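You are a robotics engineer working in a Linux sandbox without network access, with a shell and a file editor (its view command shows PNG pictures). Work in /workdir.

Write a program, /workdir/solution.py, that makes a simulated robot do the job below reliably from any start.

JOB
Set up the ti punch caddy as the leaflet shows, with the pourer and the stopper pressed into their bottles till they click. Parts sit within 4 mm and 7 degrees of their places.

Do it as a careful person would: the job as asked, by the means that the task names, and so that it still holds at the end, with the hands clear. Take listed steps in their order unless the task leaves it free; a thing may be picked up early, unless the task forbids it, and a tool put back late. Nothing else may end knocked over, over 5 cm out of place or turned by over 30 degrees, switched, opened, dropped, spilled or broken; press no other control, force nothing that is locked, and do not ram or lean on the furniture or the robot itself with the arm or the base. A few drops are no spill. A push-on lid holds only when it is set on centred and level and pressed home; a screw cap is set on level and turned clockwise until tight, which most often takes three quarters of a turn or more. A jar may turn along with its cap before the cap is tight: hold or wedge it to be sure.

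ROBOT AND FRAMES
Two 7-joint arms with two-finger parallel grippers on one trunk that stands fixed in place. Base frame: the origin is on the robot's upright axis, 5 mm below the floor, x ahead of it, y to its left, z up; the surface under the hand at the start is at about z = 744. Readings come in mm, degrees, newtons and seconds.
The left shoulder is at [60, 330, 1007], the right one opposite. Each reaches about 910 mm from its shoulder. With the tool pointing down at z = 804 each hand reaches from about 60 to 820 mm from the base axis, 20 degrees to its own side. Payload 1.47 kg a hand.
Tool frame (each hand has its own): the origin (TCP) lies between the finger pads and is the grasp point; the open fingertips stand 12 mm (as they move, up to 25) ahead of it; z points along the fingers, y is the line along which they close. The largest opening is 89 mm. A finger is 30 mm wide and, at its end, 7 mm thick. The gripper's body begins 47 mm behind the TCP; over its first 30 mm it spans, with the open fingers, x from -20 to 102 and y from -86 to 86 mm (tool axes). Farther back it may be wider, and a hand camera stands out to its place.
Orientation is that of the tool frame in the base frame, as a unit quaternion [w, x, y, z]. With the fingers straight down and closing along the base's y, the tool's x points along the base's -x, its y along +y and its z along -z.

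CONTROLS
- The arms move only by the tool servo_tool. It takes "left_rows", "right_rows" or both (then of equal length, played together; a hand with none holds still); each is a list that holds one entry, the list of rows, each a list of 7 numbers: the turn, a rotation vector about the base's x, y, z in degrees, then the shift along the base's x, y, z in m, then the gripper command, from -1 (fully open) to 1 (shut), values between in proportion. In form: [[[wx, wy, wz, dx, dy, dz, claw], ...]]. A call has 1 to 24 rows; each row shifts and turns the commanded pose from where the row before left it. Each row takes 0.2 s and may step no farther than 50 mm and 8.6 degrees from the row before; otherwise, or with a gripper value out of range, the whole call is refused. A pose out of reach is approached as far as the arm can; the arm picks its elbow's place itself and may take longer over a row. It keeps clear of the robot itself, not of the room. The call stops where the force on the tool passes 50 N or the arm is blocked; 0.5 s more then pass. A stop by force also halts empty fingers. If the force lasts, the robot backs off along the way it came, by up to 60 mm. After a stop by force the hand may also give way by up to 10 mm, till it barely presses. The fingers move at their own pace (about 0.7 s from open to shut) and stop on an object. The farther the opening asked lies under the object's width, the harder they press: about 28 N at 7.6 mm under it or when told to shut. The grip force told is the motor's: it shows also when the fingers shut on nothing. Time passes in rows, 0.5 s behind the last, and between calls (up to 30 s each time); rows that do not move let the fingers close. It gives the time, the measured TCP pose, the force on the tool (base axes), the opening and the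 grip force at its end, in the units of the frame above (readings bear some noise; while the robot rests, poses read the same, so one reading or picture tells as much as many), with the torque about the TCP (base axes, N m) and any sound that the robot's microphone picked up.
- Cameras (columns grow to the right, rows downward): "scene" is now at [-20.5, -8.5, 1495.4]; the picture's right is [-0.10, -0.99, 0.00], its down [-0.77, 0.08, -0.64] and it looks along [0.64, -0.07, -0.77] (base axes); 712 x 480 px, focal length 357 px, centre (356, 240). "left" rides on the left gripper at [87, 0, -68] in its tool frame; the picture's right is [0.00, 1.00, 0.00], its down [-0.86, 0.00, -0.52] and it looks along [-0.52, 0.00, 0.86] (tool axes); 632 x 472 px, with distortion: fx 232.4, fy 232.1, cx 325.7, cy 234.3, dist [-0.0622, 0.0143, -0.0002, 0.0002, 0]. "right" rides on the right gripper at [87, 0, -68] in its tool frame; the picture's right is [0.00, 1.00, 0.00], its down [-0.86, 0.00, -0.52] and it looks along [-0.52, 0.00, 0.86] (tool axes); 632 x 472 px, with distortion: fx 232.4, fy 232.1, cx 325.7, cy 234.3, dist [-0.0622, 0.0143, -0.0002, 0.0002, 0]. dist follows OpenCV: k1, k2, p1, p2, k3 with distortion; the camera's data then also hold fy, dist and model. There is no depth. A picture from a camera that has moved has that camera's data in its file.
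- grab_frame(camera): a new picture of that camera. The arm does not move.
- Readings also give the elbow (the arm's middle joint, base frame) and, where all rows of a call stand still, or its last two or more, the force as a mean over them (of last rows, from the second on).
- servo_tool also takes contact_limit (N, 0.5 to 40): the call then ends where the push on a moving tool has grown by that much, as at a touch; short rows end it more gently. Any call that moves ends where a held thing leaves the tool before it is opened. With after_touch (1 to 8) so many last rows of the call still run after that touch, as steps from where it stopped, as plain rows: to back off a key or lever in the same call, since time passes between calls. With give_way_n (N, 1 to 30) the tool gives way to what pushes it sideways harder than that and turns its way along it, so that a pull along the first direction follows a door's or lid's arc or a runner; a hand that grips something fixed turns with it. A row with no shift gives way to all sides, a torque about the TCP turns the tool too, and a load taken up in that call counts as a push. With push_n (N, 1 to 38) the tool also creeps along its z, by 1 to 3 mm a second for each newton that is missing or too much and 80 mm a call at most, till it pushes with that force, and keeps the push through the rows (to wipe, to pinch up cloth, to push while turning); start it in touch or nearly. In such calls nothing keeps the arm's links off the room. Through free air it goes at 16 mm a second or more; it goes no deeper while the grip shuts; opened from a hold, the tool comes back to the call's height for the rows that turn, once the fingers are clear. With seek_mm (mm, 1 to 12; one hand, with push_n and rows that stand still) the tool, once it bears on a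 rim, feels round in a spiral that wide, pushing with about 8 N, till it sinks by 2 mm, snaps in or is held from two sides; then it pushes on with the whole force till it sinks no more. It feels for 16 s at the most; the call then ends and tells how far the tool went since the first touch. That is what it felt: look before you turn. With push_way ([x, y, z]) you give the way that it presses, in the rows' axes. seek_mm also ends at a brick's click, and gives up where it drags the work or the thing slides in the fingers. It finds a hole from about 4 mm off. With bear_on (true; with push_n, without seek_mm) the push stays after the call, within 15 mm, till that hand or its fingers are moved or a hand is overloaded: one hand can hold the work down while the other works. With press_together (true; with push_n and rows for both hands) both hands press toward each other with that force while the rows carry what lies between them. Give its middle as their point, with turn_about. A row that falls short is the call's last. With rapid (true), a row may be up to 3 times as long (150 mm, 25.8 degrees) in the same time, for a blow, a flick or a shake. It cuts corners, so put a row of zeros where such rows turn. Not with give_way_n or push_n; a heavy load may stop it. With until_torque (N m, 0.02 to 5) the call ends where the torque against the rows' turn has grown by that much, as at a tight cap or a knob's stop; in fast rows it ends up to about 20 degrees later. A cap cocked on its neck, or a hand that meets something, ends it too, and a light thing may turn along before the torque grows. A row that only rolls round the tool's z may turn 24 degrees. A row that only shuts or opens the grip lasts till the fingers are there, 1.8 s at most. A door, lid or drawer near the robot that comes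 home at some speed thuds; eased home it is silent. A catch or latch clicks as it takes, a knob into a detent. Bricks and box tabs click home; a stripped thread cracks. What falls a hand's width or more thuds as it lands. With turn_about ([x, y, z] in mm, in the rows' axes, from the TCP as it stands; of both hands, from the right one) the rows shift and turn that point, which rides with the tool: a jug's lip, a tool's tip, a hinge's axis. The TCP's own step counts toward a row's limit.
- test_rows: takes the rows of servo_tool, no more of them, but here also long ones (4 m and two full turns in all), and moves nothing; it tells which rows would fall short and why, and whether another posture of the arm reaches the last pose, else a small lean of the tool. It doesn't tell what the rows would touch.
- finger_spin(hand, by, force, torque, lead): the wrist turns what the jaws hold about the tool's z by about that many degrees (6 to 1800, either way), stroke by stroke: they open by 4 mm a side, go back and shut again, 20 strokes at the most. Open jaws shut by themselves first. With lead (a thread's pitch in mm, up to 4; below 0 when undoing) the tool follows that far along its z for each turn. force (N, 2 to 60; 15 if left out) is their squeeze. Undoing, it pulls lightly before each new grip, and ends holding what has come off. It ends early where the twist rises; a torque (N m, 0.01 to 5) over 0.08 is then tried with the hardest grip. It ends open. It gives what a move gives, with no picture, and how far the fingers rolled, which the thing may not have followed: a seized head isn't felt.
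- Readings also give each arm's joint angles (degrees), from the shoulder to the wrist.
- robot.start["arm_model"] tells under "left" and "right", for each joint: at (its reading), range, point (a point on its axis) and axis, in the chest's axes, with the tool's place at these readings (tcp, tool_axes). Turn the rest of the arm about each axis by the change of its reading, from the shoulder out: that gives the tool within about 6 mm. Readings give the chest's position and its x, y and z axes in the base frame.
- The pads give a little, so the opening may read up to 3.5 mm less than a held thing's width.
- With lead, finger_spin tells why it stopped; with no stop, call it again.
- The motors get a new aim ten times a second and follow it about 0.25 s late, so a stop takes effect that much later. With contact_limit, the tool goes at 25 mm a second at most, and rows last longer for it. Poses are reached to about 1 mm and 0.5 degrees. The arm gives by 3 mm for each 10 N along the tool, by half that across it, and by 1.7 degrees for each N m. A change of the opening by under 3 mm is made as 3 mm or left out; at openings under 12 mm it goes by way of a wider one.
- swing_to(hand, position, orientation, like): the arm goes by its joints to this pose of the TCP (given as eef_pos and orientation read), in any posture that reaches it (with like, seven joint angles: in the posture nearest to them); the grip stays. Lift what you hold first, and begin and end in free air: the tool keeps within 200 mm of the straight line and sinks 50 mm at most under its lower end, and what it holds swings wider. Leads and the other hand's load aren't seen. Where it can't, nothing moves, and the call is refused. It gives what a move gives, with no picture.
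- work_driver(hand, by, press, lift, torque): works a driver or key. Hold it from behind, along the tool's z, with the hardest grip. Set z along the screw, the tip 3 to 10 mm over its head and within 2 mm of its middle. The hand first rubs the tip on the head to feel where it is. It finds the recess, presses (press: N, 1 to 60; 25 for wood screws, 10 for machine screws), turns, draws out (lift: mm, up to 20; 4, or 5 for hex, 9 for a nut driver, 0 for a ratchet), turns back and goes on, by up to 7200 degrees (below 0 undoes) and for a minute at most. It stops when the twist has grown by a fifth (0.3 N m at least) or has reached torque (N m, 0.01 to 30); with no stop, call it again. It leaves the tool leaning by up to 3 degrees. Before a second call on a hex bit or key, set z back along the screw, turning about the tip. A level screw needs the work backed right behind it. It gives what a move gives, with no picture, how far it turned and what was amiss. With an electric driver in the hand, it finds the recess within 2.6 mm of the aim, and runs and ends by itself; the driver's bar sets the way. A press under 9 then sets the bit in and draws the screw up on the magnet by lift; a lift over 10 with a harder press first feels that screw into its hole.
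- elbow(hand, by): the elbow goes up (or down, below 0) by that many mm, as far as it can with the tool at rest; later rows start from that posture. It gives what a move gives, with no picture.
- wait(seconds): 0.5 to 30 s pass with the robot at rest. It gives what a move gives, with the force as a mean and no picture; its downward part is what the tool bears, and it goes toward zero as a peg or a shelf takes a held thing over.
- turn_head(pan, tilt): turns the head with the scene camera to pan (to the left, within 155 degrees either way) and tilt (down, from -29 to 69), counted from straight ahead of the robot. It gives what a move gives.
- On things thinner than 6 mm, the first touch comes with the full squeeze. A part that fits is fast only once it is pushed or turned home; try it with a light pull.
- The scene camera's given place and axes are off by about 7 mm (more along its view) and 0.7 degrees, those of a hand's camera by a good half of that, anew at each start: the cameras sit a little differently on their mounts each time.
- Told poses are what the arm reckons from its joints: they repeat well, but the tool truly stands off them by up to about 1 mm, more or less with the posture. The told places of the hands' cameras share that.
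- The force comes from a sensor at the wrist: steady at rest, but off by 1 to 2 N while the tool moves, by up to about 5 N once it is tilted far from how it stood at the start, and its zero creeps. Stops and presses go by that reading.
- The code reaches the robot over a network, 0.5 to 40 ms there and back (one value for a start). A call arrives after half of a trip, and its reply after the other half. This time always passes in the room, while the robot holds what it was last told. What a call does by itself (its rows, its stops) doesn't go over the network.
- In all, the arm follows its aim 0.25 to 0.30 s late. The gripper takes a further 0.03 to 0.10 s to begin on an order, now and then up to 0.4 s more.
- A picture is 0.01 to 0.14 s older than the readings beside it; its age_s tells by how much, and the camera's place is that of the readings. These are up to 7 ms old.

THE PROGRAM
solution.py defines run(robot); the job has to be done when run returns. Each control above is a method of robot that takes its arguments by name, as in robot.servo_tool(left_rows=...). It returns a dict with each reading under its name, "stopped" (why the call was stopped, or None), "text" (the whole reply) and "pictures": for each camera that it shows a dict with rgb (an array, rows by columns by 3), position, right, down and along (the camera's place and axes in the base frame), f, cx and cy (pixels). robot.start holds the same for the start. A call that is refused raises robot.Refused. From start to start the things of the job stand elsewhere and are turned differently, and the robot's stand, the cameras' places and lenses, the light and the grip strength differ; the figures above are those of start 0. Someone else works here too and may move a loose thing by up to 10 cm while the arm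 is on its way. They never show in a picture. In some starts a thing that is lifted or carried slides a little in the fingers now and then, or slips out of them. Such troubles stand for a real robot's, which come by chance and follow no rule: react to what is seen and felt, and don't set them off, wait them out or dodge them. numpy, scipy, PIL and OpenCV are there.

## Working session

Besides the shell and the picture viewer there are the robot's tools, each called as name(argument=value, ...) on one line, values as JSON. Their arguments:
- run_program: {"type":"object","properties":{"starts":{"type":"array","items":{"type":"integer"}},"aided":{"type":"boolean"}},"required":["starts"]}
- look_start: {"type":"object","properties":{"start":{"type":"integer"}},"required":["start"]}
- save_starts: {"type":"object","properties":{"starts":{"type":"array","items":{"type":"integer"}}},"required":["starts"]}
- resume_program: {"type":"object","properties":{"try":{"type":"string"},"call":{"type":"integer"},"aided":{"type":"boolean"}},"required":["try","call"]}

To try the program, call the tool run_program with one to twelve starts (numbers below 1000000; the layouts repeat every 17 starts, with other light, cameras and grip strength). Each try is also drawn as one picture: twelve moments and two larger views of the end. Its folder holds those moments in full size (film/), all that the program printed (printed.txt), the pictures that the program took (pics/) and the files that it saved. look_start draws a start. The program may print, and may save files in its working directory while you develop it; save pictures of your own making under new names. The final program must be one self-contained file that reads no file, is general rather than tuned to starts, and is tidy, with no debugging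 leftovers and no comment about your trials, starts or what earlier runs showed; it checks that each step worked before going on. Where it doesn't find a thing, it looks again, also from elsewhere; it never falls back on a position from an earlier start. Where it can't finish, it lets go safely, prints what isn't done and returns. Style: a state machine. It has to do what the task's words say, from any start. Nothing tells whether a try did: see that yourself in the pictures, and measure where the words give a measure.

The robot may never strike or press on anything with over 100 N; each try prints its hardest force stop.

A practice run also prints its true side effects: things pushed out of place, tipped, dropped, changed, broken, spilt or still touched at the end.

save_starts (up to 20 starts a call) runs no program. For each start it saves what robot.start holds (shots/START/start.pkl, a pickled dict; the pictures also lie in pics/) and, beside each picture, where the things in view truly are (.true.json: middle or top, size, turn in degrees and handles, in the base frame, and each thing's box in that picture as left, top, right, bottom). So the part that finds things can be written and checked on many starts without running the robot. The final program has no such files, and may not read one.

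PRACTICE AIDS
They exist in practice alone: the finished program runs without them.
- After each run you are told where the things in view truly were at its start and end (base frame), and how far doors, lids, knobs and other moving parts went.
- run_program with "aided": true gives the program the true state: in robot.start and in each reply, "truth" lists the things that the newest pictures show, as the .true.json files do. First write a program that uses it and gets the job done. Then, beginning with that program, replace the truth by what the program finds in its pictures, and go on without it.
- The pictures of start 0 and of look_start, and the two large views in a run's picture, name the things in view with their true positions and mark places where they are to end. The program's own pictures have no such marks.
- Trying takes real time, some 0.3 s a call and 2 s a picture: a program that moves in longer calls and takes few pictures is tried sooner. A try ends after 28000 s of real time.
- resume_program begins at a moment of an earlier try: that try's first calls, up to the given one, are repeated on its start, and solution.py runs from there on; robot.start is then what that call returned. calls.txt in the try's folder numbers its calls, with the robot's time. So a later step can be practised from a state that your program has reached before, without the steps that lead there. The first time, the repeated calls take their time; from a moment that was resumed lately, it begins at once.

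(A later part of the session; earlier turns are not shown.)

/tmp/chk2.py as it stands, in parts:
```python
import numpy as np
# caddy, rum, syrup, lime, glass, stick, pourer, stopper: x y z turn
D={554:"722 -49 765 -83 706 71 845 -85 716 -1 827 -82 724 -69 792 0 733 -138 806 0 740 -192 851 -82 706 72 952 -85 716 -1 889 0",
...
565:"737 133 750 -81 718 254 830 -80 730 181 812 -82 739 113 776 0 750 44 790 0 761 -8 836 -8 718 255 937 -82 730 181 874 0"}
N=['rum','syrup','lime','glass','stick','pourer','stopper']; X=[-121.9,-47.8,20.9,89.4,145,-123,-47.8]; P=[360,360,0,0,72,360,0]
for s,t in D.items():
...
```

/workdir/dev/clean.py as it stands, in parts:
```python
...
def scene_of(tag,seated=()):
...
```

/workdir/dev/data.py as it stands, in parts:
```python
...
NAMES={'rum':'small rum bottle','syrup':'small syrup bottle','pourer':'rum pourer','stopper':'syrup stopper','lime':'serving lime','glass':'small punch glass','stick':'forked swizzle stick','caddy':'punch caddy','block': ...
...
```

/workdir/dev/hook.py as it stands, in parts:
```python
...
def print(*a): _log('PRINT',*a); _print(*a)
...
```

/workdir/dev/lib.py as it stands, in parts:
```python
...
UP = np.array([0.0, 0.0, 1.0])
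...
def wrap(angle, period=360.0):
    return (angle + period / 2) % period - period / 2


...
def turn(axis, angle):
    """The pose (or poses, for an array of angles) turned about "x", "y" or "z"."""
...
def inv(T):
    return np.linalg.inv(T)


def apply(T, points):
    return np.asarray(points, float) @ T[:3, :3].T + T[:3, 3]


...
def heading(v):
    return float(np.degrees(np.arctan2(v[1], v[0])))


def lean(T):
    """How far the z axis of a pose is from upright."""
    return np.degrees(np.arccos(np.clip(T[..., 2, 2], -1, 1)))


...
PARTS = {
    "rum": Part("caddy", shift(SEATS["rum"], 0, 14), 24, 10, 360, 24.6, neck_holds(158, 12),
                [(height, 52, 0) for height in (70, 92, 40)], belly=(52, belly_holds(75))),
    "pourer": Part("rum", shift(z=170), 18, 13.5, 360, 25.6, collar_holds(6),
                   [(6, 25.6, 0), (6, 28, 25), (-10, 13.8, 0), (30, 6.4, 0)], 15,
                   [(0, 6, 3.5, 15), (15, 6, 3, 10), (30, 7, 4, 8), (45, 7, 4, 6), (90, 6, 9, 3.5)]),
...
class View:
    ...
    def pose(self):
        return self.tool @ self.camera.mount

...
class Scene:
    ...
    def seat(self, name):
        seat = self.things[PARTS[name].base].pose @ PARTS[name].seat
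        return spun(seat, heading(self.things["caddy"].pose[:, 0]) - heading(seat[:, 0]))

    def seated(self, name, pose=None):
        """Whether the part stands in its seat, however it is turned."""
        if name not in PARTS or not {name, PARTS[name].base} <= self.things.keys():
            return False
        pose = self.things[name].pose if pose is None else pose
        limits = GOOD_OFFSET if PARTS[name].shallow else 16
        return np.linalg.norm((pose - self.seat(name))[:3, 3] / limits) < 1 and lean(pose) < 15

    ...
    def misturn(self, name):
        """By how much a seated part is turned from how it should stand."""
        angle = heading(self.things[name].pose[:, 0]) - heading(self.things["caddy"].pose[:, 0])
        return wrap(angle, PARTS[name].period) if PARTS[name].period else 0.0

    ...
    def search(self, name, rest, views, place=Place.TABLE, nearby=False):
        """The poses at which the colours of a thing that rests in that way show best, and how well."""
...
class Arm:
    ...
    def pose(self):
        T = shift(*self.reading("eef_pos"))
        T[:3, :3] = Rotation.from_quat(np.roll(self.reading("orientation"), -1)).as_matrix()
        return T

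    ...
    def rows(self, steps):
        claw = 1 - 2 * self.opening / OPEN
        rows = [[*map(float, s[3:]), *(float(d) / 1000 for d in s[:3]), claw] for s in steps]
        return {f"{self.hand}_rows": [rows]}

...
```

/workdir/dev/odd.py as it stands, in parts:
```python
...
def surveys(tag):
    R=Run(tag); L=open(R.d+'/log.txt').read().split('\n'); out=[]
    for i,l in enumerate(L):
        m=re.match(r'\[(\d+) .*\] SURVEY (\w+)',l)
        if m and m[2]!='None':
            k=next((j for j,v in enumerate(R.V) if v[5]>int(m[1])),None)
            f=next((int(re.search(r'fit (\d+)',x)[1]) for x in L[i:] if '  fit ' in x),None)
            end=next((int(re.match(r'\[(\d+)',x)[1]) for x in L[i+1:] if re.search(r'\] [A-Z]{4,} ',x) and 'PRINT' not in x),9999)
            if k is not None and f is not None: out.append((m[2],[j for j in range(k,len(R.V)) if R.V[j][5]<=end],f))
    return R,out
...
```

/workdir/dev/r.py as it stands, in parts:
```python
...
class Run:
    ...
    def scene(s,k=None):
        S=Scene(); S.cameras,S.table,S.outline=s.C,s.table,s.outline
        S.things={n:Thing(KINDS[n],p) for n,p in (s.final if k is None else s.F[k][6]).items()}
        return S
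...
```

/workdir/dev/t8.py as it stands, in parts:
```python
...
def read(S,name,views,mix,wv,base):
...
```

run_program(starts=[577,578,579,580,581,582,583,584,585,586,587,588], aided=false)

```text
start 577: the program ran to its end; ended at 720 s after 518 calls; force stops 0; side effects: none; picture: runs/059_start577/film.png
truly, at the start (base frame, mm): punch caddy middle [754.0, -265.0, 751.0], turned 112.0 degrees; small rum bottle middle [765.0, 83.0, 817.0], turned 48.0 degrees; small syrup bottle middle [702.0, -42.0, 794.0], turned -165.0 degrees; serving lime middle [559.0, -196.0, 744.0], turned -174.0 degrees; small punch glass middle [629.0, 295.0, 767.0], turned -9.0 degrees; forked swizzle stick middle [700.0, 185.0, 741.0], turned -25.0 degrees; rum pourer middle [660.0, 33.0, 744.0], turned 125.0 degrees; syrup stopper middle [480.0, 197.0, 744.0], turned 71.0 degrees; drying block middle [570.0, -18.0, 747.0], turned -84.0 degrees
truly, at the end (base frame, mm): punch caddy middle [754.0, -265.0, 751.0], turned 112.0 degrees; small rum bottle middle [799.0, -378.0, 831.0], turned 110.0 degrees; small syrup bottle middle [772.0, -311.0, 812.0], turned 111.0 degrees; serving lime middle [746.0, -245.0, 777.0], turned -42.0 degrees; small punch glass middle [721.0, -182.0, 791.0], turned -39.0 degrees; forked swizzle stick middle [701.0, -131.0, 837.0], turned 40.0 degrees; rum pourer middle [799.0, -379.0, 938.0], turned 109.0 degrees; syrup stopper middle [772.0, -311.0, 875.0], turned 112.0 degrees
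insert: the lime has left the grip
The caddy is set up.

start 578: the program ran to its end; ended at 623 s after 448 calls; force stops 0; side effects: none; picture: runs/059_start578/film.png
truly, at the start (base frame, mm): punch caddy middle [635.0, 257.0, 759.0], turned -82.0 degrees; small rum bottle middle [726.0, 35.0, 825.0], turned 84.0 degrees; small syrup bottle middle [743.0, -349.0, 802.0], turned 85.0 degrees; serving lime middle [459.0, -286.0, 752.0], turned 174.0 degrees; small punch glass middle [426.0, 87.0, 775.0], turned -135.0 degrees; forked swizzle stick middle [633.0, -396.0, 749.0], turned 77.0 degrees; rum pourer middle [632.0, -189.0, 752.0], turned 176.0 degrees; syrup stopper middle [787.0, -282.0, 752.0], turned -145.0 degrees
truly, at the end (base frame, mm): punch caddy middle [635.0, 257.0, 759.0], turned -82.0 degrees; small rum bottle middle [618.0, 377.0, 839.0], turned -84.0 degrees; small syrup bottle middle [628.0, 304.0, 820.0], turned -83.0 degrees; serving lime middle [638.0, 236.0, 785.0], turned -130.0 degrees; small punch glass middle [647.0, 168.0, 799.0], turned -120.0 degrees; forked swizzle stick middle [655.0, 114.0, 845.0], turned 61.0 degrees; rum pourer middle [618.0, 378.0, 946.0], turned -82.0 degrees; syrup stopper middle [628.0, 304.0, 883.0], turned -135.0 degrees
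The caddy is set up.

start 579: the program ran to its end; ended at 584 s after 411 calls; force stops 0; side effects: none; picture: runs/059_start579/film.png
truly, at the start (base frame, mm): punch caddy middle [746.0, 390.0, 754.0], turned 100.0 degrees; small rum bottle middle [412.0, 433.0, 820.0], turned 120.0 degrees; small syrup bottle middle [911.0, 149.0, 797.0], turned -131.0 degrees; serving lime middle [551.0, 130.0, 747.0], turned 6.0 degrees; small punch glass middle [403.0, 329.0, 770.0], turned 4.0 degrees; forked swizzle stick middle [715.0, 141.0, 743.0], turned -12.0 degrees; rum pourer middle [492.0, 577.0, 747.0], turned -132.0 degrees; syrup stopper middle [631.0, 365.0, 747.0], turned -122.0 degrees; drying block middle [524.0, 293.0, 750.0], turned -82.0 degrees
truly, at the end (base frame, mm): punch caddy middle [746.0, 390.0, 754.0], turned 100.0 degrees; small rum bottle middle [766.0, 270.0, 834.0], turned 99.0 degrees; small syrup bottle middle [755.0, 343.0, 815.0], turned 101.0 degrees; serving lime middle [743.0, 411.0, 780.0], turned 135.0 degrees; small punch glass middle [729.0, 479.0, 794.0], turned 21.0 degrees; forked swizzle stick middle [721.0, 531.0, 840.0], turned -44.0 degrees; rum pourer middle [766.0, 269.0, 941.0], turned 102.0 degrees; syrup stopper middle [755.0, 343.0, 877.0], turned 168.0 degrees; drying block middle [524.0, 293.0, 750.0], turned -82.0 degrees
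The caddy is set up.

start 580: the program ran to its end; ended at 537 s after 408 calls; force stops 0; side effects: none; picture: runs/059_start580/film.png
truly, at the start (base frame, mm): punch caddy middle [754.0, 233.0, 752.0], turned -107.0 degrees; small rum bottle middle [716.0, 466.0, 818.0], turned -29.0 degrees; small syrup bottle middle [782.0, -97.0, 796.0], turned -103.0 degrees; serving lime middle [674.0, -85.0, 746.0], turned 31.0 degrees; small punch glass middle [587.0, 500.0, 769.0], turned -148.0 degrees; forked swizzle stick middle [567.0, 55.0, 742.0], turned -39.0 degrees; rum pourer middle [630.0, 59.0, 746.0], turned -58.0 degrees; syrup stopper middle [519.0, 64.0, 745.0], turned -88.0 degrees; drying block middle [588.0, 210.0, 748.0], turned -80.0 degrees
truly, at the end (base frame, mm): punch caddy middle [754.0, 233.0, 752.0], turned -107.0 degrees; small rum bottle middle [790.0, 349.0, 832.0], turned -107.0 degrees; small syrup bottle middle [767.0, 279.0, 814.0], turned -106.0 degrees; serving lime middle [748.0, 214.0, 779.0], turned 93.0 degrees; small punch glass middle [727.0, 146.0, 793.0], turned -174.0 degrees; forked swizzle stick middle [712.0, 93.0, 838.0], turned -35.0 degrees; rum pourer middle [790.0, 350.0, 939.0], turned -105.0 degrees; syrup stopper middle [767.0, 279.0, 876.0], turned -174.0 degrees; drying block middle [588.0, 210.0, 748.0], turned -80.0 degrees
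The caddy is set up.

start 581: the program ran to its end; ended at 534 s after 372 calls; force stops 0; side effects: none; picture: runs/059_start581/film.png
truly, at the start (base frame, mm): punch caddy middle [675.0, 57.0, 757.0], turned -94.0 degrees; small rum bottle middle [705.0, 321.0, 823.0], turned 154.0 degrees; small syrup bottle middle [509.0, -134.0, 801.0], turned -99.0 degrees; serving lime middle [614.0, -256.0, 750.0], turned 93.0 degrees; small punch glass middle [522.0, 252.0, 773.0], turned 145.0 degrees; forked swizzle stick middle [407.0, 151.0, 747.0], turned 11.0 degrees; rum pourer middle [755.0, -121.0, 751.0], turned 40.0 degrees; syrup stopper middle [587.0, -61.0, 750.0], turned 77.0 degrees; drying block middle [543.0, 69.0, 753.0], turned -87.0 degrees
truly, at the end (base frame, mm): punch caddy middle [675.0, 57.0, 757.0], turned -94.0 degrees; small rum bottle middle [683.0, 178.0, 837.0], turned -91.0 degrees; small syrup bottle middle [678.0, 105.0, 819.0], turned -96.0 degrees; serving lime middle [673.0, 36.0, 783.0], turned 132.0 degrees; small punch glass middle [667.0, -32.0, 797.0], turned 130.0 degrees; forked swizzle stick middle [663.0, -86.0, 843.0], turned 122.0 degrees; rum pourer middle [684.0, 179.0, 944.0], turned -94.0 degrees; syrup stopper middle [678.0, 105.0, 881.0], turned -168.0 degrees
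The caddy is set up.

start 582: the program ran to its end; ended at 564 s after 425 calls; force stops 0; side effects: none; picture: runs/059_start582/film.png
truly, at the start (base frame, mm): punch caddy middle [737.0, 133.0, 752.0], turned -81.0 degrees; small rum bottle middle [479.0, 209.0, 818.0], turned 113.0 degrees; small syrup bottle middle [846.0, -127.0, 795.0], turned -90.0 degrees; serving lime middle [571.0, -98.0, 745.0], turned -67.0 degrees; small punch glass middle [547.0, 367.0, 768.0], turned -75.0 degrees; forked swizzle stick middle [445.0, 57.0, 741.0], turned -93.0 degrees; rum pourer middle [632.0, 239.0, 745.0], turned -158.0 degrees; syrup stopper middle [747.0, -162.0, 745.0], turned -127.0 degrees; drying block middle [548.0, 62.0, 748.0], turned -87.0 degrees
truly, at the end (base frame, mm): punch caddy middle [737.0, 133.0, 752.0], turned -81.0 degrees; small rum bottle middle [718.0, 253.0, 832.0], turned -81.0 degrees; small syrup bottle middle [729.0, 180.0, 813.0], turned -82.0 degrees; serving lime middle [741.0, 111.0, 778.0], turned -38.0 degrees; small punch glass middle [750.0, 44.0, 792.0], turned -90.0 degrees; forked swizzle stick middle [759.0, -9.0, 838.0], turned -8.0 degrees; rum pourer middle [718.0, 254.0, 939.0], turned -81.0 degrees; syrup stopper middle [729.0, 180.0, 875.0], turned 174.0 degrees
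The caddy is set up.

start 583: the program ran to its end; ended at 530 s after 389 calls; force stops 0; side effects: none; picture: runs/059_start583/film.png
truly, at the start (base frame, mm): punch caddy middle [742.0, 46.0, 765.0], turned -95.0 degrees; small rum bottle middle [848.0, 77.0, 831.0], turned 34.0 degrees; small syrup bottle middle [715.0, -193.0, 809.0], turned 154.0 degrees; serving lime middle [557.0, 80.0, 758.0], turned 144.0 degrees; small punch glass middle [746.0, 319.0, 781.0], turned 96.0 degrees; forked swizzle stick middle [557.0, -125.0, 755.0], turned 158.0 degrees; rum pourer middle [592.0, -262.0, 759.0], turned 100.0 degrees; syrup stopper middle [581.0, -167.0, 758.0], turned 148.0 degrees; drying block middle [632.0, 21.0, 761.0], turned -94.0 degrees
truly, at the end (base frame, mm): punch caddy middle [742.0, 46.0, 765.0], turned -95.0 degrees; small rum bottle middle [752.0, 168.0, 845.0], turned -95.0 degrees; small syrup bottle middle [746.0, 93.0, 827.0], turned -93.0 degrees; serving lime middle [740.0, 25.0, 791.0], turned 162.0 degrees; small punch glass middle [734.0, -43.0, 805.0], turned 65.0 degrees; forked swizzle stick middle [730.0, -98.0, 851.0], turned 50.0 degrees; rum pourer middle [752.0, 169.0, 952.0], turned -95.0 degrees; syrup stopper middle [746.0, 93.0, 889.0], turned -141.0 degrees
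The caddy is set up.

start 584: the program ran to its end; ended at 1069 s after 701 calls; force stops 0; side effects: none; picture: runs/059_start584/film.png
truly, at the start (base frame, mm): punch caddy middle [637.0, 8.0, 762.0], turned -90.0 degrees; small rum bottle middle [770.0, 56.0, 828.0], turned -57.0 degrees; small syrup bottle middle [641.0, -301.0, 805.0], turned -129.0 degrees; serving lime middle [719.0, -318.0, 755.0], turned -92.0 degrees; small punch glass middle [756.0, 297.0, 778.0], turned 176.0 degrees; forked swizzle stick middle [756.0, -170.0, 751.0], turned -70.0 degrees; rum pourer middle [454.0, -74.0, 755.0], turned -123.0 degrees; syrup stopper middle [471.0, -178.0, 755.0], turned 143.0 degrees; drying block middle [543.0, 0.0, 758.0], turned -89.0 degrees
truly, at the end (base frame, mm): punch caddy middle [637.0, 8.0, 762.0], turned -90.0 degrees; small rum bottle middle [638.0, 130.0, 842.0], turned -89.0 degrees; small syrup bottle middle [638.0, 56.0, 823.0], turned -87.0 degrees; serving lime middle [636.0, -13.0, 788.0], turned -158.0 degrees; small punch glass middle [637.0, -80.0, 802.0], turned 140.0 degrees; forked swizzle stick middle [639.0, -134.0, 848.0], turned 54.0 degrees; rum pourer middle [638.0, 131.0, 949.0], turned -90.0 degrees; syrup stopper middle [638.0, 56.0, 885.0], turned -157.0 degrees
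lift: the rum has left the grip
carry: the left arm did not arrive (stopped (left hand): the held thing left the tool; the commanded pose is now the measured one)
carry: the syrup cannot be set down with this grip
lift: the syrup has left the grip
carry: the right arm did not arrive (stopped (right hand): the held thing left the tool; the commanded pose is now the measured one)
The caddy is set up.

start 585: the program ran to its end; ended at 753 s after 515 calls; force stops 0; side effects: none; picture: runs/059_start585/film.png
truly, at the start (base frame, mm): punch caddy middle [724.0, 57.0, 760.0], turned -85.0 degrees; small rum bottle middle [735.0, 280.0, 826.0], turned -27.0 degrees; small syrup bottle middle [620.0, -136.0, 803.0], turned -23.0 degrees; serving lime middle [742.0, -210.0, 753.0], turned 7.0 degrees; small punch glass middle [552.0, 323.0, 776.0], turned 144.0 degrees; forked swizzle stick middle [458.0, -76.0, 749.0], turned 125.0 degrees; rum pourer middle [603.0, -89.0, 753.0], turned 91.0 degrees; syrup stopper middle [581.0, 242.0, 753.0], turned 178.0 degrees; drying block middle [604.0, 32.0, 756.0], turned -95.0 degrees
truly, at the end (base frame, mm): punch caddy middle [724.0, 57.0, 760.0], turned -85.0 degrees; small rum bottle middle [712.0, 178.0, 840.0], turned -86.0 degrees; small syrup bottle middle [719.0, 105.0, 821.0], turned -84.0 degrees; serving lime middle [726.0, 35.0, 786.0], turned 77.0 degrees; small punch glass middle [732.0, -32.0, 800.0], turned -11.0 degrees; forked swizzle stick middle [738.0, -88.0, 846.0], turned -14.0 degrees; rum pourer middle [712.0, 178.0, 947.0], turned -85.0 degrees; syrup stopper middle [719.0, 105.0, 883.0], turned 167.0 degrees
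carry: the left arm did not arrive (stopped (left hand): the held thing left the tool; the commanded pose is now the measured one)
The caddy is set up.

start 586: the program ran to its end; ended at 493 s after 356 calls; force stops 0; side effects: none; picture: runs/059_start586/film.png
truly, at the start (base frame, mm): punch caddy middle [740.0, 158.0, 756.0], turned 99.0 degrees; small rum bottle middle [754.0, 383.0, 822.0], turned -139.0 degrees; small syrup bottle middle [506.0, -53.0, 800.0], turned -169.0 degrees; serving lime middle [494.0, -225.0, 750.0], turned -70.0 degrees; small punch glass middle [546.0, 346.0, 773.0], turned 78.0 degrees; forked swizzle stick middle [607.0, -100.0, 746.0], turned 68.0 degrees; rum pourer middle [702.0, -162.0, 750.0], turned 93.0 degrees; syrup stopper middle [656.0, -108.0, 749.0], turned 160.0 degrees; drying block middle [535.0, 116.0, 752.0], turned -87.0 degrees
truly, at the end (base frame, mm): punch caddy middle [740.0, 158.0, 756.0], turned 99.0 degrees; small rum bottle middle [760.0, 38.0, 836.0], turned 99.0 degrees; small syrup bottle middle [747.0, 110.0, 818.0], turned 97.0 degrees; serving lime middle [737.0, 178.0, 783.0], turned -73.0 degrees; small punch glass middle [724.0, 247.0, 797.0], turned 63.0 degrees; forked swizzle stick middle [717.0, 304.0, 842.0], turned 28.0 degrees; rum pourer middle [760.0, 37.0, 943.0], turned 101.0 degrees; syrup stopper middle [747.0, 110.0, 880.0], turned -152.0 degrees
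The caddy is set up.

start 587: the program ran to its end; ended at 560 s after 413 calls; force stops 0; side effects: none; picture: runs/059_start587/film.png
truly, at the start (base frame, mm): punch caddy middle [759.0, -175.0, 754.0], turned -97.0 degrees; small rum bottle middle [533.0, 149.0, 820.0], turned -156.0 degrees; small syrup bottle middle [606.0, -260.0, 798.0], turned -64.0 degrees; serving lime middle [739.0, -434.0, 747.0], turned -150.0 degrees; small punch glass middle [732.0, 83.0, 770.0], turned -179.0 degrees; forked swizzle stick middle [495.0, -77.0, 744.0], turned 100.0 degrees; rum pourer middle [676.0, 151.0, 747.0], turned 105.0 degrees; syrup stopper middle [613.0, 132.0, 747.0], turned 78.0 degrees; drying block middle [582.0, -81.0, 750.0], turned -90.0 degrees
truly, at the end (base frame, mm): punch caddy middle [759.0, -175.0, 754.0], turned -97.0 degrees; small rum bottle middle [775.0, -55.0, 834.0], turned -97.0 degrees; small syrup bottle middle [765.0, -127.0, 816.0], turned -99.0 degrees; serving lime middle [756.0, -195.0, 780.0], turned -94.0 degrees; small punch glass middle [747.0, -265.0, 794.0], turned 150.0 degrees; forked swizzle stick middle [743.0, -321.0, 840.0], turned -25.0 degrees; rum pourer middle [775.0, -54.0, 941.0], turned -98.0 degrees; syrup stopper middle [765.0, -127.0, 878.0], turned 158.0 degrees
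The caddy is set up.

start 588: the program ran to its end; ended at 711 s after 493 calls; force stops 0; side effects: none; picture: runs/059_start588/film.png
truly, at the start (base frame, mm): punch caddy middle [722.0, -49.0, 764.0], turned -83.0 degrees; small rum bottle middle [505.0, -107.0, 830.0], turned 39.0 degrees; small syrup bottle middle [791.0, -260.0, 808.0], turned 96.0 degrees; serving lime middle [687.0, -303.0, 758.0], turned -116.0 degrees; small punch glass middle [577.0, 240.0, 781.0], turned -117.0 degrees; forked swizzle stick middle [614.0, 81.0, 753.0], turned -147.0 degrees; rum pourer middle [596.0, -163.0, 758.0], turned -171.0 degrees; syrup stopper middle [829.0, -83.0, 757.0], turned -96.0 degrees; drying block middle [618.0, -63.0, 760.0], turned -83.0 degrees
truly, at the end (base frame, mm): punch caddy middle [722.0, -49.0, 764.0], turned -83.0 degrees; small rum bottle middle [707.0, 72.0, 844.0], turned -81.0 degrees; small syrup bottle middle [715.0, -1.0, 826.0], turned -81.0 degrees; serving lime middle [726.0, -70.0, 791.0], turned -51.0 degrees; small punch glass middle [733.0, -138.0, 805.0], turned -145.0 degrees; forked swizzle stick middle [744.0, -193.0, 850.0], turned -82.0 degrees; rum pourer middle [707.0, 73.0, 951.0], turned -82.0 degrees; syrup stopper middle [715.0, -1.0, 888.0], turned -162.0 degrees
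lift: the syrup has left the grip
The caddy is set up.
```

```bash
cd /workdir && python - <<'EOF'
s=open('/tmp/chk2.py').read()
D='''D={577:"754 -265 751 112 799 -378 831 110 772 -311 812 111 746 -245 777 0 721 -182 791 0 701 -131 837 40 799 -379 938 109 772 -311 875 0",
578:"635 257 759 -82 618 377 839 -84 628 304 820 -83 638 236 785 0 647 168 799 0 655 114 845 61 618 378 946 -82 628 304 883 0",
579:"746 390 754 100 766 270 834 99 755 343 815 101 743 411 780 0 729 479 794 0 721 531 840 -44 766 269 941 102 755 343 877 0",
580:"754 233 752 -107 790 349 832 -107 767 279 814 -106 748 214 779 0 727 146 793 0 712 93 838 -35 790 350 939 -105 767 279 876 0",
581:"675 57 757 -94 683 178 837 -91 678 105 819 -96 673 36 783 0 667 -32 797 0 663 -86 843 122 684 179 944 -94 678 105 881 0",
582:"737 133 752 -81 718 253 832 -81 729 180 813 -82 741 111 778 0 750 44 792 0 759 -9 838 -8 718 254 939 -81 729 180 875 0",
583:"742 46 765 -95 752 168 845 -95 746 93 827 -93 740 25 791 0 734 -43 805 0 730 -98 851 50 752 169 952 -95 746 93 889 0",
584:"637 8 762 -90 638 130 842 -89 638 56 823 -87 636 -13 788 0 637 -80 802 0 639 -134 848 54 638 131 949 -90 638 56 885 0",
585:"724 57 760 -85 712 178 840 -86 719 105 821 -84 726 35 786 0 732 -32 800 0 738 -88 846 -14 712 178 947 -85 719 105 883 0",
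586:"740 158 756 99 760 38 836 99 747 110 818 97 737 178 783 0 724 247 797 0 717 304 842 28 760 37 943 101 747 110 880 0",
587:"759 -175 754 -97 775 -55 834 -97 765 -127 816 -99 756 -195 780 0 747 -265 794 0 743 -321 840 -25 775 -54 941 -98 765 -127 878 0",
588:"722 -49 764 -83 707 72 844 -81 715 -1 826 -81 726 -70 791 0 733 -138 805 0 744 -193 850 -82 707 73 951 -82 715 -1 888 0"}
'''
exec('import numpy as np\n'+D+s[s.index("N=['rum'"):])
EOF
cd dev; export OMP_NUM_THREADS=1 OPENBLAS_NUM_THREADS=1; cat > stl.py <<'EOF'
from r import *
for d in sorted(glob.glob('/workdir/runs/0[3-5]*/log.pkl')):
    tag=d.split('/')[-2]
    try: R=Run(tag)
    except Exception: continue
    S=R.scene()
    if not S.seated('stick'): continue
    T=[v[4] for v in R.V if NAMES['stick'] in v[4]]; C=[v[4] for v in R.V if NAMES['caddy'] in v[4]]
    if not T: continue
    t,c=T[-1][NAMES['stick']],C[-1][NAMES['caddy']]
    off=apply(turn('z',-c['yaw']),np.subtract(t['centre'],c['centre']))-(145,0,86)
    P=S.things['stick'].pose; m=apply(inv(S.seat('stick'))@P,97*UP)[:2]
    print(tag,'true',off[:2],round(np.linalg.norm(off[:2]),1),'tilt',t['tilt'],'| mine',m,round(np.linalg.norm(m),1),'lean',lean(P).round(1),'adj',open(R.d+'/log.txt').read().count('ADJUST stick'))
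print(t,c)
EOF
python stl.py; ls ../runs/059_start588/pics/*.png | tail -22 | sed 's/.*\///' | tr '\n' ' '; tail -50 ../runs/059_start588/calls.txt | awk '{printf "%s:%s ",$1,$4}'
```

```text
577 rum 0.7/80/-2° syru 1.7/61/-1° lime 0.6/26 glas 0.5/40 stic 1.4/86/+0° pour 1.1/187/-3° stop 1.7/124
578 rum 0.7/80/-2° syru 0.5/61/-1° lime 0.3/26 glas 0.6/40 stic 0.6/86/-1° pour 0.8/187/+0° stop 0.5/124
579 rum 1.2/80/-1° syru 0.7/61/+1° lime 0.8/26 glas 1.8/40 stic 1.8/86/+0° pour 1.4/187/+2° stop 0.7/123
580 rum 0.7/80/+0° syru 1.0/62/+1° lime 1.0/27 glas 1.7/41 stic 1.4/86/+0° pour 0.6/187/+2° stop 1.0/124
581 rum 0.8/80/+3° syru 0.5/62/-2° lime 0.6/26 glas 1.8/40 stic 2.5/86/+0° pour 0.8/187/+0° stop 0.5/124
582 rum 0.4/80/+0° syru 0.6/61/-1° lime 1.5/26 glas 1.2/40 stic 1.4/86/+1° pour 0.5/187/+0° stop 0.6/123
583 rum 0.8/80/+0° syru 0.6/62/+2° lime 0.3/26 glas 0.2/40 stic 0.8/86/+1° pour 0.9/187/+0° stop 0.6/124
584 rum 1.0/80/+1° syru 1.0/61/+3° lime 1.0/26 glas 1.4/40 stic 3.6/86/+0° pour 1.0/187/+0° stop 1.0/123
585 rum 1.4/80/-1° syru 0.9/61/+1° lime 1.2/26 glas 0.2/40 stic 1.5/86/-1° pour 2.0/187/+0° stop 0.9/123
586 rum 1.0/80/+0° syru 0.9/62/-2° lime 0.7/27 glas 2.1/41 stic 2.8/86/+1° pour 0.9/187/+2° stop 0.9/124
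587 rum 1.5/80/+0° syru 0.6/62/-2° lime 0.9/26 glas 1.7/40 stic 2.7/86/+0° pour 1.5/187/-1° stop 0.6/124
588 rum 0.1/80/+2° syru 1.3/62/+2° lime 1.5/27 glas 0.3/41 stic 4.3/86/+1° pour 0.1/187/+1° stop 1.3/124
030_start11 true [ 1.32 -2.35] 2.7 tilt 1 | mine [ 0.8  -1.32] 1.5 lean 1.1 adj 1
030_start16 true [-3.51 -2.16] 4.1 tilt 2 | mine [-2.83 -2.23] 3.6 lean 2.0 adj 1
033_start102 true [0.66 1.74] 1.9 tilt 1 | mine [0.73 0.59] 0.9 lean 1.2 adj 1
033_start104 true [0.87 1.72] 1.9 tilt 0 | mine [0.47 0.55] 0.7 lean 0.4 adj 0
033_start105 true [-0.51 -1.93] 2.0 tilt 1 | mine [ 0.61 -1.  ] 1.2 lean 0.7 adj 3
033_start106 true [-0.99  1.49] 1.8 tilt 1 | mine [-1.88  0.68] 2.0 lean 1.0 adj 1
033_start108 true [ 1. -0.] 1.0 tilt 1 | mine [ 1.81 -1.33] 2.2 lean 1.4 adj 2
033_start110 true [ 1.23 -1.37] 1.8 tilt 1 | mine [ 0.69 -0.59] 0.9 lean 0.8 adj 1
033_start111 true [0.99 0.8 ] 1.3 tilt 0 | mine [0.52 0.17] 0.5 lean 0.2 adj 0
033_start115 true [1.27 1.21] 1.8 tilt 1 | mine [ 1.38 -0.2 ] 1.4 lean 0.8 adj 0
033_start116 true [-2.42  1.91] 3.1 tilt 1 | mine [-1.72  1.28] 2.1 lean 1.0 adj 2
036_start102 true [-2.17  3.15] 3.8 tilt 2 | mine [-1.7   2.17] 2.8 lean 1.4 adj 0
036_start106 true [-0.01  1.33] 1.3 tilt 0 | mine [-0.05  0.54] 0.5 lean 0.0 adj 0
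036_start116 true [-0.12 -0.86] 0.9 tilt 0 | mine [-0.15 -0.37] 0.4 lean 0.5 adj 3
036_start201 true [-0.33  1.13] 1.2 tilt 0 | mine [0.66 0.12] 0.7 lean 0.5 adj 3
036_start50 true [-0.53 -0.13] 0.5 tilt 0 | mine [-0.    0.25] 0.2 lean 0.5 adj 2
041_start101 true [-0.71  2.1 ] 2.2 tilt 2 | mine [0.1  1.19] 1.2 lean 1.7 adj 0
041_start349 true [1.98 0.92] 2.2 tilt 2 | mine [1.49 0.32] 1.5 lean 1.6 adj 0
041_start350 true [2.47 3.05] 3.9 tilt 2 | mine [1.19 0.56] 1.3 lean 1.5 adj 0
041_start374 true [-2.45  1.17] 2.7 tilt 1 | mine [-2.39 -1.4 ] 2.8 lean 1.2 adj 0
041_start377 true [-0.58 -0.93] 1.1 tilt 0 | mine [-1.1  -1.25] 1.7 lean 0.3 adj 0
041_start67 true [ 1.88 -2.18] 2.9 tilt 1 | mine [ 3.01 -0.43] 3.0 lean 0.8 adj 2
043_start343 true [-2.65 -0.07] 2.6 tilt 1 | mine [-1.25  0.28] 1.3 lean 1.2 adj 0
043_start351 true [-1.88  1.49] 2.4 tilt 1 | mine [-2.36  1.88] 3.0 lean 1.0 adj 2
043_start354 true [-0.73 -1.45] 1.6 tilt 1 | mine [-1.11 -0.23] 1.1 lean 1.6 adj 2
043_start384 true [ 1.98 -0.92] 2.2 tilt 1 | mine [-0.46 -1.05] 1.1 lean 1.8 adj 1
047_start11 true [-0.83  0.55] 1.0 tilt 1 | mine [-2.16  1.77] 2.8 lean 0.9 adj 0
050_start2 true [ 0.5  -0.48] 0.7 tilt 0 | mine [ 1.74 -1.21] 2.1 lean 0.4 adj 0
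050_start3 true [-1.72  1.  ] 2.0 tilt 2 | mine [-1.29 -1.3 ] 1.8 lean 1.4 adj 1
050_start7 true [-3.49 -0.33] 3.5 tilt 2 | mine [-1.8 -1.5] 2.3 lean 1.4 adj 3
050_start8 true [-1.15  0.5 ] 1.3 tilt 0 | mine [-0.75  2.14] 2.3 lean 0.4 adj 3
051_start12 true [-0.68  3.47] 3.5 tilt 2 | mine [-0.2   0.97] 1.0 lean 1.7 adj 0
052_start13 true [0.27 1.14] 1.2 tilt 0 | mine [-1.4  -1.74] 2.2 lean 0.5 adj 2
052_start533 true [-1.  4.] 4.1 tilt 2 | mine [0.7  2.26] 2.4 lean 1.8 adj 0
052_start539 true [-0.16  0.35] 0.4 tilt 1 | mine [-2.04  0.31] 2.1 lean 0.7 adj 0
055_start0 true [-1.18  3.01] 3.2 tilt 2 | mine [-0.83  1.24] 1.5 lean 1.5 adj 1
055_start11 true [ 1.27 -1.35] 1.9 tilt 0 | mine [-0.29  1.08] 1.1 lean 0.2 adj 0
055_start16 true [-0.53 -0.13] 0.5 tilt 0 | mine [0.06 0.93] 0.9 lean 0.1 adj 1
055_start4 true [-1.88 -1.94] 2.7 tilt 1 | mine [-0.21 -2.17] 2.2 lean 0.3 adj 0
058_start567 true [ 1. -0.] 1.0 tilt 1 | mine [ 2.13 -1.58] 2.7 lean 1.6 adj 1
{'name': 'forked swizzle stick', 'centre': [637.0, -138.0, 841.0], 'size': [30.0, 31.0, 194.0], 'yaw': 54.0, 'tilt': 1, 'foot_top_z': [744.0, 938.0]} {'name': 'punch caddy', 'centre': [637.0, 8.0, 755.0], 'size': [336.0, 90.0, 38.0], 'yaw': -90.0, 'tilt': 0, 'foot_top_z': [736.0, 774.0]}
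432_right.png 437_right.png 444_right.png 452_left.png 458_left.png 462_left.png 469_left.png 474_left.png 480_left.png 485_left.png 496_left.png 503_left.png 509_left.png 512_left.png 515_left.png 518_left.png 521_left.png 525_right.png 528_right.png 531_right.png 534_right.png 537_right.png 444:servo_tool 445:servo_tool 446:servo_tool 447:servo_tool 448:servo_tool 449:servo_tool 450:servo_tool 451:servo_tool 452:wait 453:grab_frame 454:test_rows 455:servo_tool 456:test_rows 457:servo_tool 458:swing_to 459:wait 460:grab_frame 461:swing_to 462:swing_to 463:servo_tool 464:wait 465:grab_frame 466:swing_to 467:wait 468:grab_frame 469:swing_to 470:wait 471:grab_frame 472:swing_to 473:wait 474:grab_frame 475:swing_to 476:wait 477:grab_frame 478:swing_to 479:servo_tool 480:wait 481:grab_frame 482:swing_to 483:wait 484:grab_frame 485:swing_to 486:wait 487:grab_frame 488:swing_to 489:wait 490:grab_frame 491:swing_to 492:wait 493:grab_frame 
```

```bash
cd /workdir/dev; export OMP_NUM_THREADS=1 OPENBLAS_NUM_THREADS=1; cat > stl2.py <<'EOF'
from r import *
A=[];b=[];rows=[]
for d in sorted(glob.glob('/workdir/runs/0[3-5]*/log.pkl')):
    tag=d.split('/')[-2]
    try: R=Run(tag)
    except Exception: continue
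    S=R.scene()
    if not S.seated('stick'): continue
    T=[v[4] for v in R.V if NAMES['stick'] in v[4]]; C=[v[4] for v in R.V if NAMES['caddy'] in v[4]]
    if not T: continue
    t,c=T[-1][NAMES['stick']],C[-1][NAMES['caddy']]
    yaw=c['yaw']+np.clip(wrap(heading(S.things['caddy'].pose[:,0])-c['yaw']),-.5,.5)
    off=apply(turn('z',-yaw),np.subtract(t['centre'],c['centre']))[:2]
    ax=(inv(S.seat('stick'))@S.things['stick'].pose)[:2,2]; r=np.radians(t['yaw']-yaw)
    A+=[[1,0,np.cos(r),ax[0]],[0,1,np.sin(r),ax[1]]]; b+=list(off); rows.append((tag,off,r,ax,t['tilt']))
A=np.array(A); x=np.linalg.lstsq(A,b,rcond=None)[0]; print('hole x,y, eccentricity, lever',x,'rms',np.std(A@x-b))
for tilt in (0,1,2): print(tilt,np.sort([np.linalg.norm(o-x[:2]-x[2]*np.array([np.cos(r),np.sin(r)])) for _,o,r,a,t in rows if t==tilt]).round(1))
from clean import scene_of
for tag in ('059_start588','056_start554','057_start571','059_start584'):
    S=scene_of(tag,tuple(PARTS)); print(tag,'caddy',S.things['caddy'].pose[:2,3],round(heading(S.things['caddy'].pose[:,0]),2),'stick lean',lean(S.things['stick'].pose).round(1))
EOF
python stl2.py | grep -v True
```

```text
hole x,y, eccentricity, lever [144.9    0.27   1.08  80.18] rms 0.5444849962915995
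0 [0.2 0.3 0.4 0.5 0.5 0.6 0.6 0.7 0.8 0.8 0.8 1.1]
1 [0.9 1.  1.  1.1 1.2 1.2 1.5 1.5 1.8 1.8 1.9 1.9 1.9 1.9 2.  2.2 2.4 2.5]
2 [1.8 1.8 2.  2.1 2.2 2.2 2.7 2.9 2.9 3.7]
059_start588 caddy [724.13 -49.61] -82.49 stick lean 1.7
056_start554 caddy [722.92 -48.89] -82.44 stick lean 1.5
057_start571 caddy [722.77 -47.82] -82.38 stick lean 1.4
059_start584 caddy [639.72   8.57] -89.95 stick lean 0.0
```

```bash
cd /workdir/dev; export OMP_NUM_THREADS=1 OPENBLAS_NUM_THREADS=1; grep -n "leans(\|GOOD_LEAN" ../src/*.py; cat > stl3.py <<'EOF'
from r import *
import re
out={'rum':[],'syrup':[]}
for d in sorted(glob.glob('/workdir/runs/0[45]*/log.pkl')+glob.glob('/workdir/runs/036*/log.pkl')):
    tag=d.split('/')[-2]; R=Run(tag); L=open(R.d+'/log.txt').read().split('\n'); seq=[]; pend=None
    for l in L:
        m=re.search(r'\] ([A-Z]+) (\w+)$',l)
        if m:
            if m[1]=='INSPECT': pend=[m[2],False]
            elif pend: pend[1]=True
        m=re.search(r' fit (\d+) ',l)
        if m and pend and pend[1]:
            n=pend[0]; S=R.scene(int(m[1])); pend=None
            if n in out: out[n].append(round(lean(S.things[n].pose),1))
            if n=='stick': seq.append(f"{lean(S.things[n].pose):.1f}/{S.misturn(n):.0f}")
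    if len(seq)>1: print(tag,*seq)
for n,v in out.items(): print(n,len(v),np.sort(v)[-14:])
EOF
python stl3.py
```

```text
../src/50_scene.py:15:GOOD_TURN, GOOD_LEAN = 3.5, 1.8                         # of a part in its seat
../src/50_scene.py:77:    def leans(self, name):
../src/50_scene.py:78:        return KINDS[name].tall and lean(self.things[name].pose) > GOOD_LEAN
../src/80_job.py:304:        if not scene.seated(name) or abs(scene.misturn(name)) > GOOD_TURN or scene.leans(name):
036_start116 2.6/0 2.1/-0 2.3/1 0.3/2
036_start201 2.3/-0 2.7/1 2.3/1 0.4/1
036_start50 2.1/1 2.0/-1 0.7/1
041_start67 2.0/-18 2.5/2 0.8/-0
043_start351 2.3/-0 2.0/0 1.0/1
043_start354 2.7/2 1.7/4 1.7/0
043_start384 2.0/-1 1.8/-3
044_start511 2.2/2 2.0/-1 0.8/-1
044_start512 2.7/1 2.1/-2 0.2/-1
044_start513 2.3/0 2.5/-3 2.8/-0 2.6/1 0.2/-4 1.8/0 0.2/0
044_start515 2.4/0 0.4/-1
045_start514 2.0/0 1.4/0
045_start517 2.4/-3 0.9/-1
045_start520 2.1/-2 0.7/-1
045_start521 2.1/-4 0.6/-2
046_start523 3.0/-3 0.2/0
046_start525 2.4/0 0.6/5 0.8/0
046_start528 2.5/0 0.2/-1
046_start531 2.7/1 1.7/2
050_start3 2.3/1 1.4/-0
050_start7 2.5/-1 2.2/-0 1.2/-5 1.4/-1
050_start8 2.8/-31 1.9/-4 2.0/1 0.4/1
052_start13 1.7/-6 2.3/-1 0.5/-0
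055_start0 2.6/-0 1.5/3
055_start16 1.8/-5 0.1/2
058_start567 1.8/-2 1.6/-0
rum 98 [0.2 0.2 0.2 0.2 0.2 0.3 0.3 0.3 0.3 0.3 0.3 0.3 0.3 0.4]
syrup 88 [0.2 0.2 0.2 0.2 0.2 0.2 0.2 0.2 0.2 0.2 0.2 0.2 0.3 1.6]
```

```bash
cd /workdir && cmp solution.py dev/lib59.py && echo same && wc solution.py && python -m py_compile solution.py && echo compiled && grep -nE "open\(|pickle|truth|imwrite|np\.save|np\.load|\.save\(|TODO|DEBUG|debug" solution.py; grep -nE "print\(" solution.py; grep -niE "#.*(trial|start [0-9]|earlier run|layout)" solution.py; grep -nE "^(import|from) " solution.py; sed -n 1,30p solution.py
```

```text
same
  2240  13861 111589 solution.py
compiled
1943:                print(f"{self.state.name.lower()}: {trouble}")
1947:        print(f"Not done: {'; '.join(lacking)}." if lacking else "The caddy is set up.")
2011:        print(f"Not found: {', '.join(lost)}.")
9:import itertools
10:from collections import Counter
11:from copy import copy
12:from dataclasses import dataclass, replace
13:from enum import Enum, auto
14:from functools import cached_property, lru_cache, reduce
16:import cv2
17:import numpy as np
18:from scipy.spatial import cKDTree
19:from scipy.spatial.transform import Rotation
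"""Sets up the ti punch caddy: rum, pourer, syrup, stopper, lime, glass and swizzle stick, in that order.

The hands' cameras find each thing by its colours and measure it by its edges (View, Scene). A planner
picks a hand, a grip and a free route for each part, with a stop on the table where it needs a second
grip (Space, Planner). A state machine takes each part, measures it in the fingers, feels it into its
seat, measures it there, corrects it if need be, and presses the two plugs till they click (Job).
"""

import itertools
from collections import Counter
from copy import copy
from dataclasses import dataclass, replace
from enum import Enum, auto
from functools import cached_property, lru_cache, reduce

import cv2
import numpy as np
from scipy.spatial import cKDTree
from scipy.spatial.transform import Rotation

HANDS = ("left", "right")
UP = np.array([0.0, 0.0, 1.0])


# ---------------------------------------------------------------- geometry
# Lengths are in mm and angles in degrees. A pose is a 4 x 4 matrix.

def unit(v):
    v = np.asarray(v, float)
    return v / np.maximum(np.linalg.norm(v, axis=-1, keepdims=True), 1e-12)
```

```bash
cd /workdir && tail -60 solution.py; ls -t | head -20
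```

```text
            if len(views) > 4:
                raise Trouble(f"the {name} does not show in its seat")
            arm, posture = viewpoint(scene, self.arms, self.arm, name, views)
            self.use(arm)
            arm.travel(posture)
            views.append(arm.look())
        if not scene.seated(name) or abs(scene.misturn(name)) > GOOD_TURN or scene.leans(name):
            return State.PLAN
        return self.accept(self.placed)

    def press(self):
        """Presses a plug down with the fingertips till it clicks."""
        name, scene = self.name, self.scene
        if self.failed > 2:
            return self.accept(self.pressed, "was not heard to click")
        arm, posture, touch, opening = pressing(scene, self.arms, name)
        self.use(arm)
        arm.travel(posture, opening)
        before = scene.things[name].pose
        scene.track(name, [arm.look()], UNMOVED)
        touch = shift(*(scene.things[name].pose - before)[:3, 3]) @ touch
        arm.move(backed(touch, 50), shift(z=4) @ touch, pace=5, contact_limit=6)
        if arm.push_till_click():
            self.accept(self.pressed)
        arm.move(shift(z=6) @ touch, pace=8)
        arm.move(backed(touch, 60))
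        if name not in self.pressed:
            raise Trouble(f"the {name} did not click")
        if not scene.track(name, [arm.look()], UNMOVED, least=0.3):
            raise Trouble(f"the {name} has given way to the side")
        return State.CHOOSE

    def recover(self):
        """After a step that went wrong, sets down what the hand holds, if possible where it was."""
        arm, way_back, self.way_back = self.arm, self.way_back, None
        for name in (self.name, "pourer"):      # a survey would not show that these have turned
            self.placed.pop(name, None)
        if self.transfer:
            self.spurned.append(self.transfer.source @ self.transfer.grasp)
        arm.rest(2)                             # jaws that have lost a part may still be closing
        if arm.gripping:
            if way_back is not None and arm.astray(way_back, 5):
                arm.travel(way_back, held=self.transfer.name)
            for limit in TOUCHES:
                arm.move(shift(z=self.scene.table - arm.pose[2, 3]) @ arm.pose, pace=3, contact_limit=limit)
            self.let_go()
        elif self.transfer and arm.opening < self.transfer.width:
            self.scene.drop(self.transfer.name)
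            clear = shift(z=50) @ arm.pose
            if not arm.move(clear):             # the report of a slip may end the first move
                arm.move(clear)
        return State.SURVEY if self.failures.total() < MOST_TROUBLES else State.FINISH

    def finish(self):
        self.arm.park()
        return State.DONE


def run(robot):
    Job(robot).run()
__pycache__
dev
runs
old
solution.py
src
shots
N
T
L
build.sh
pics
start0
```

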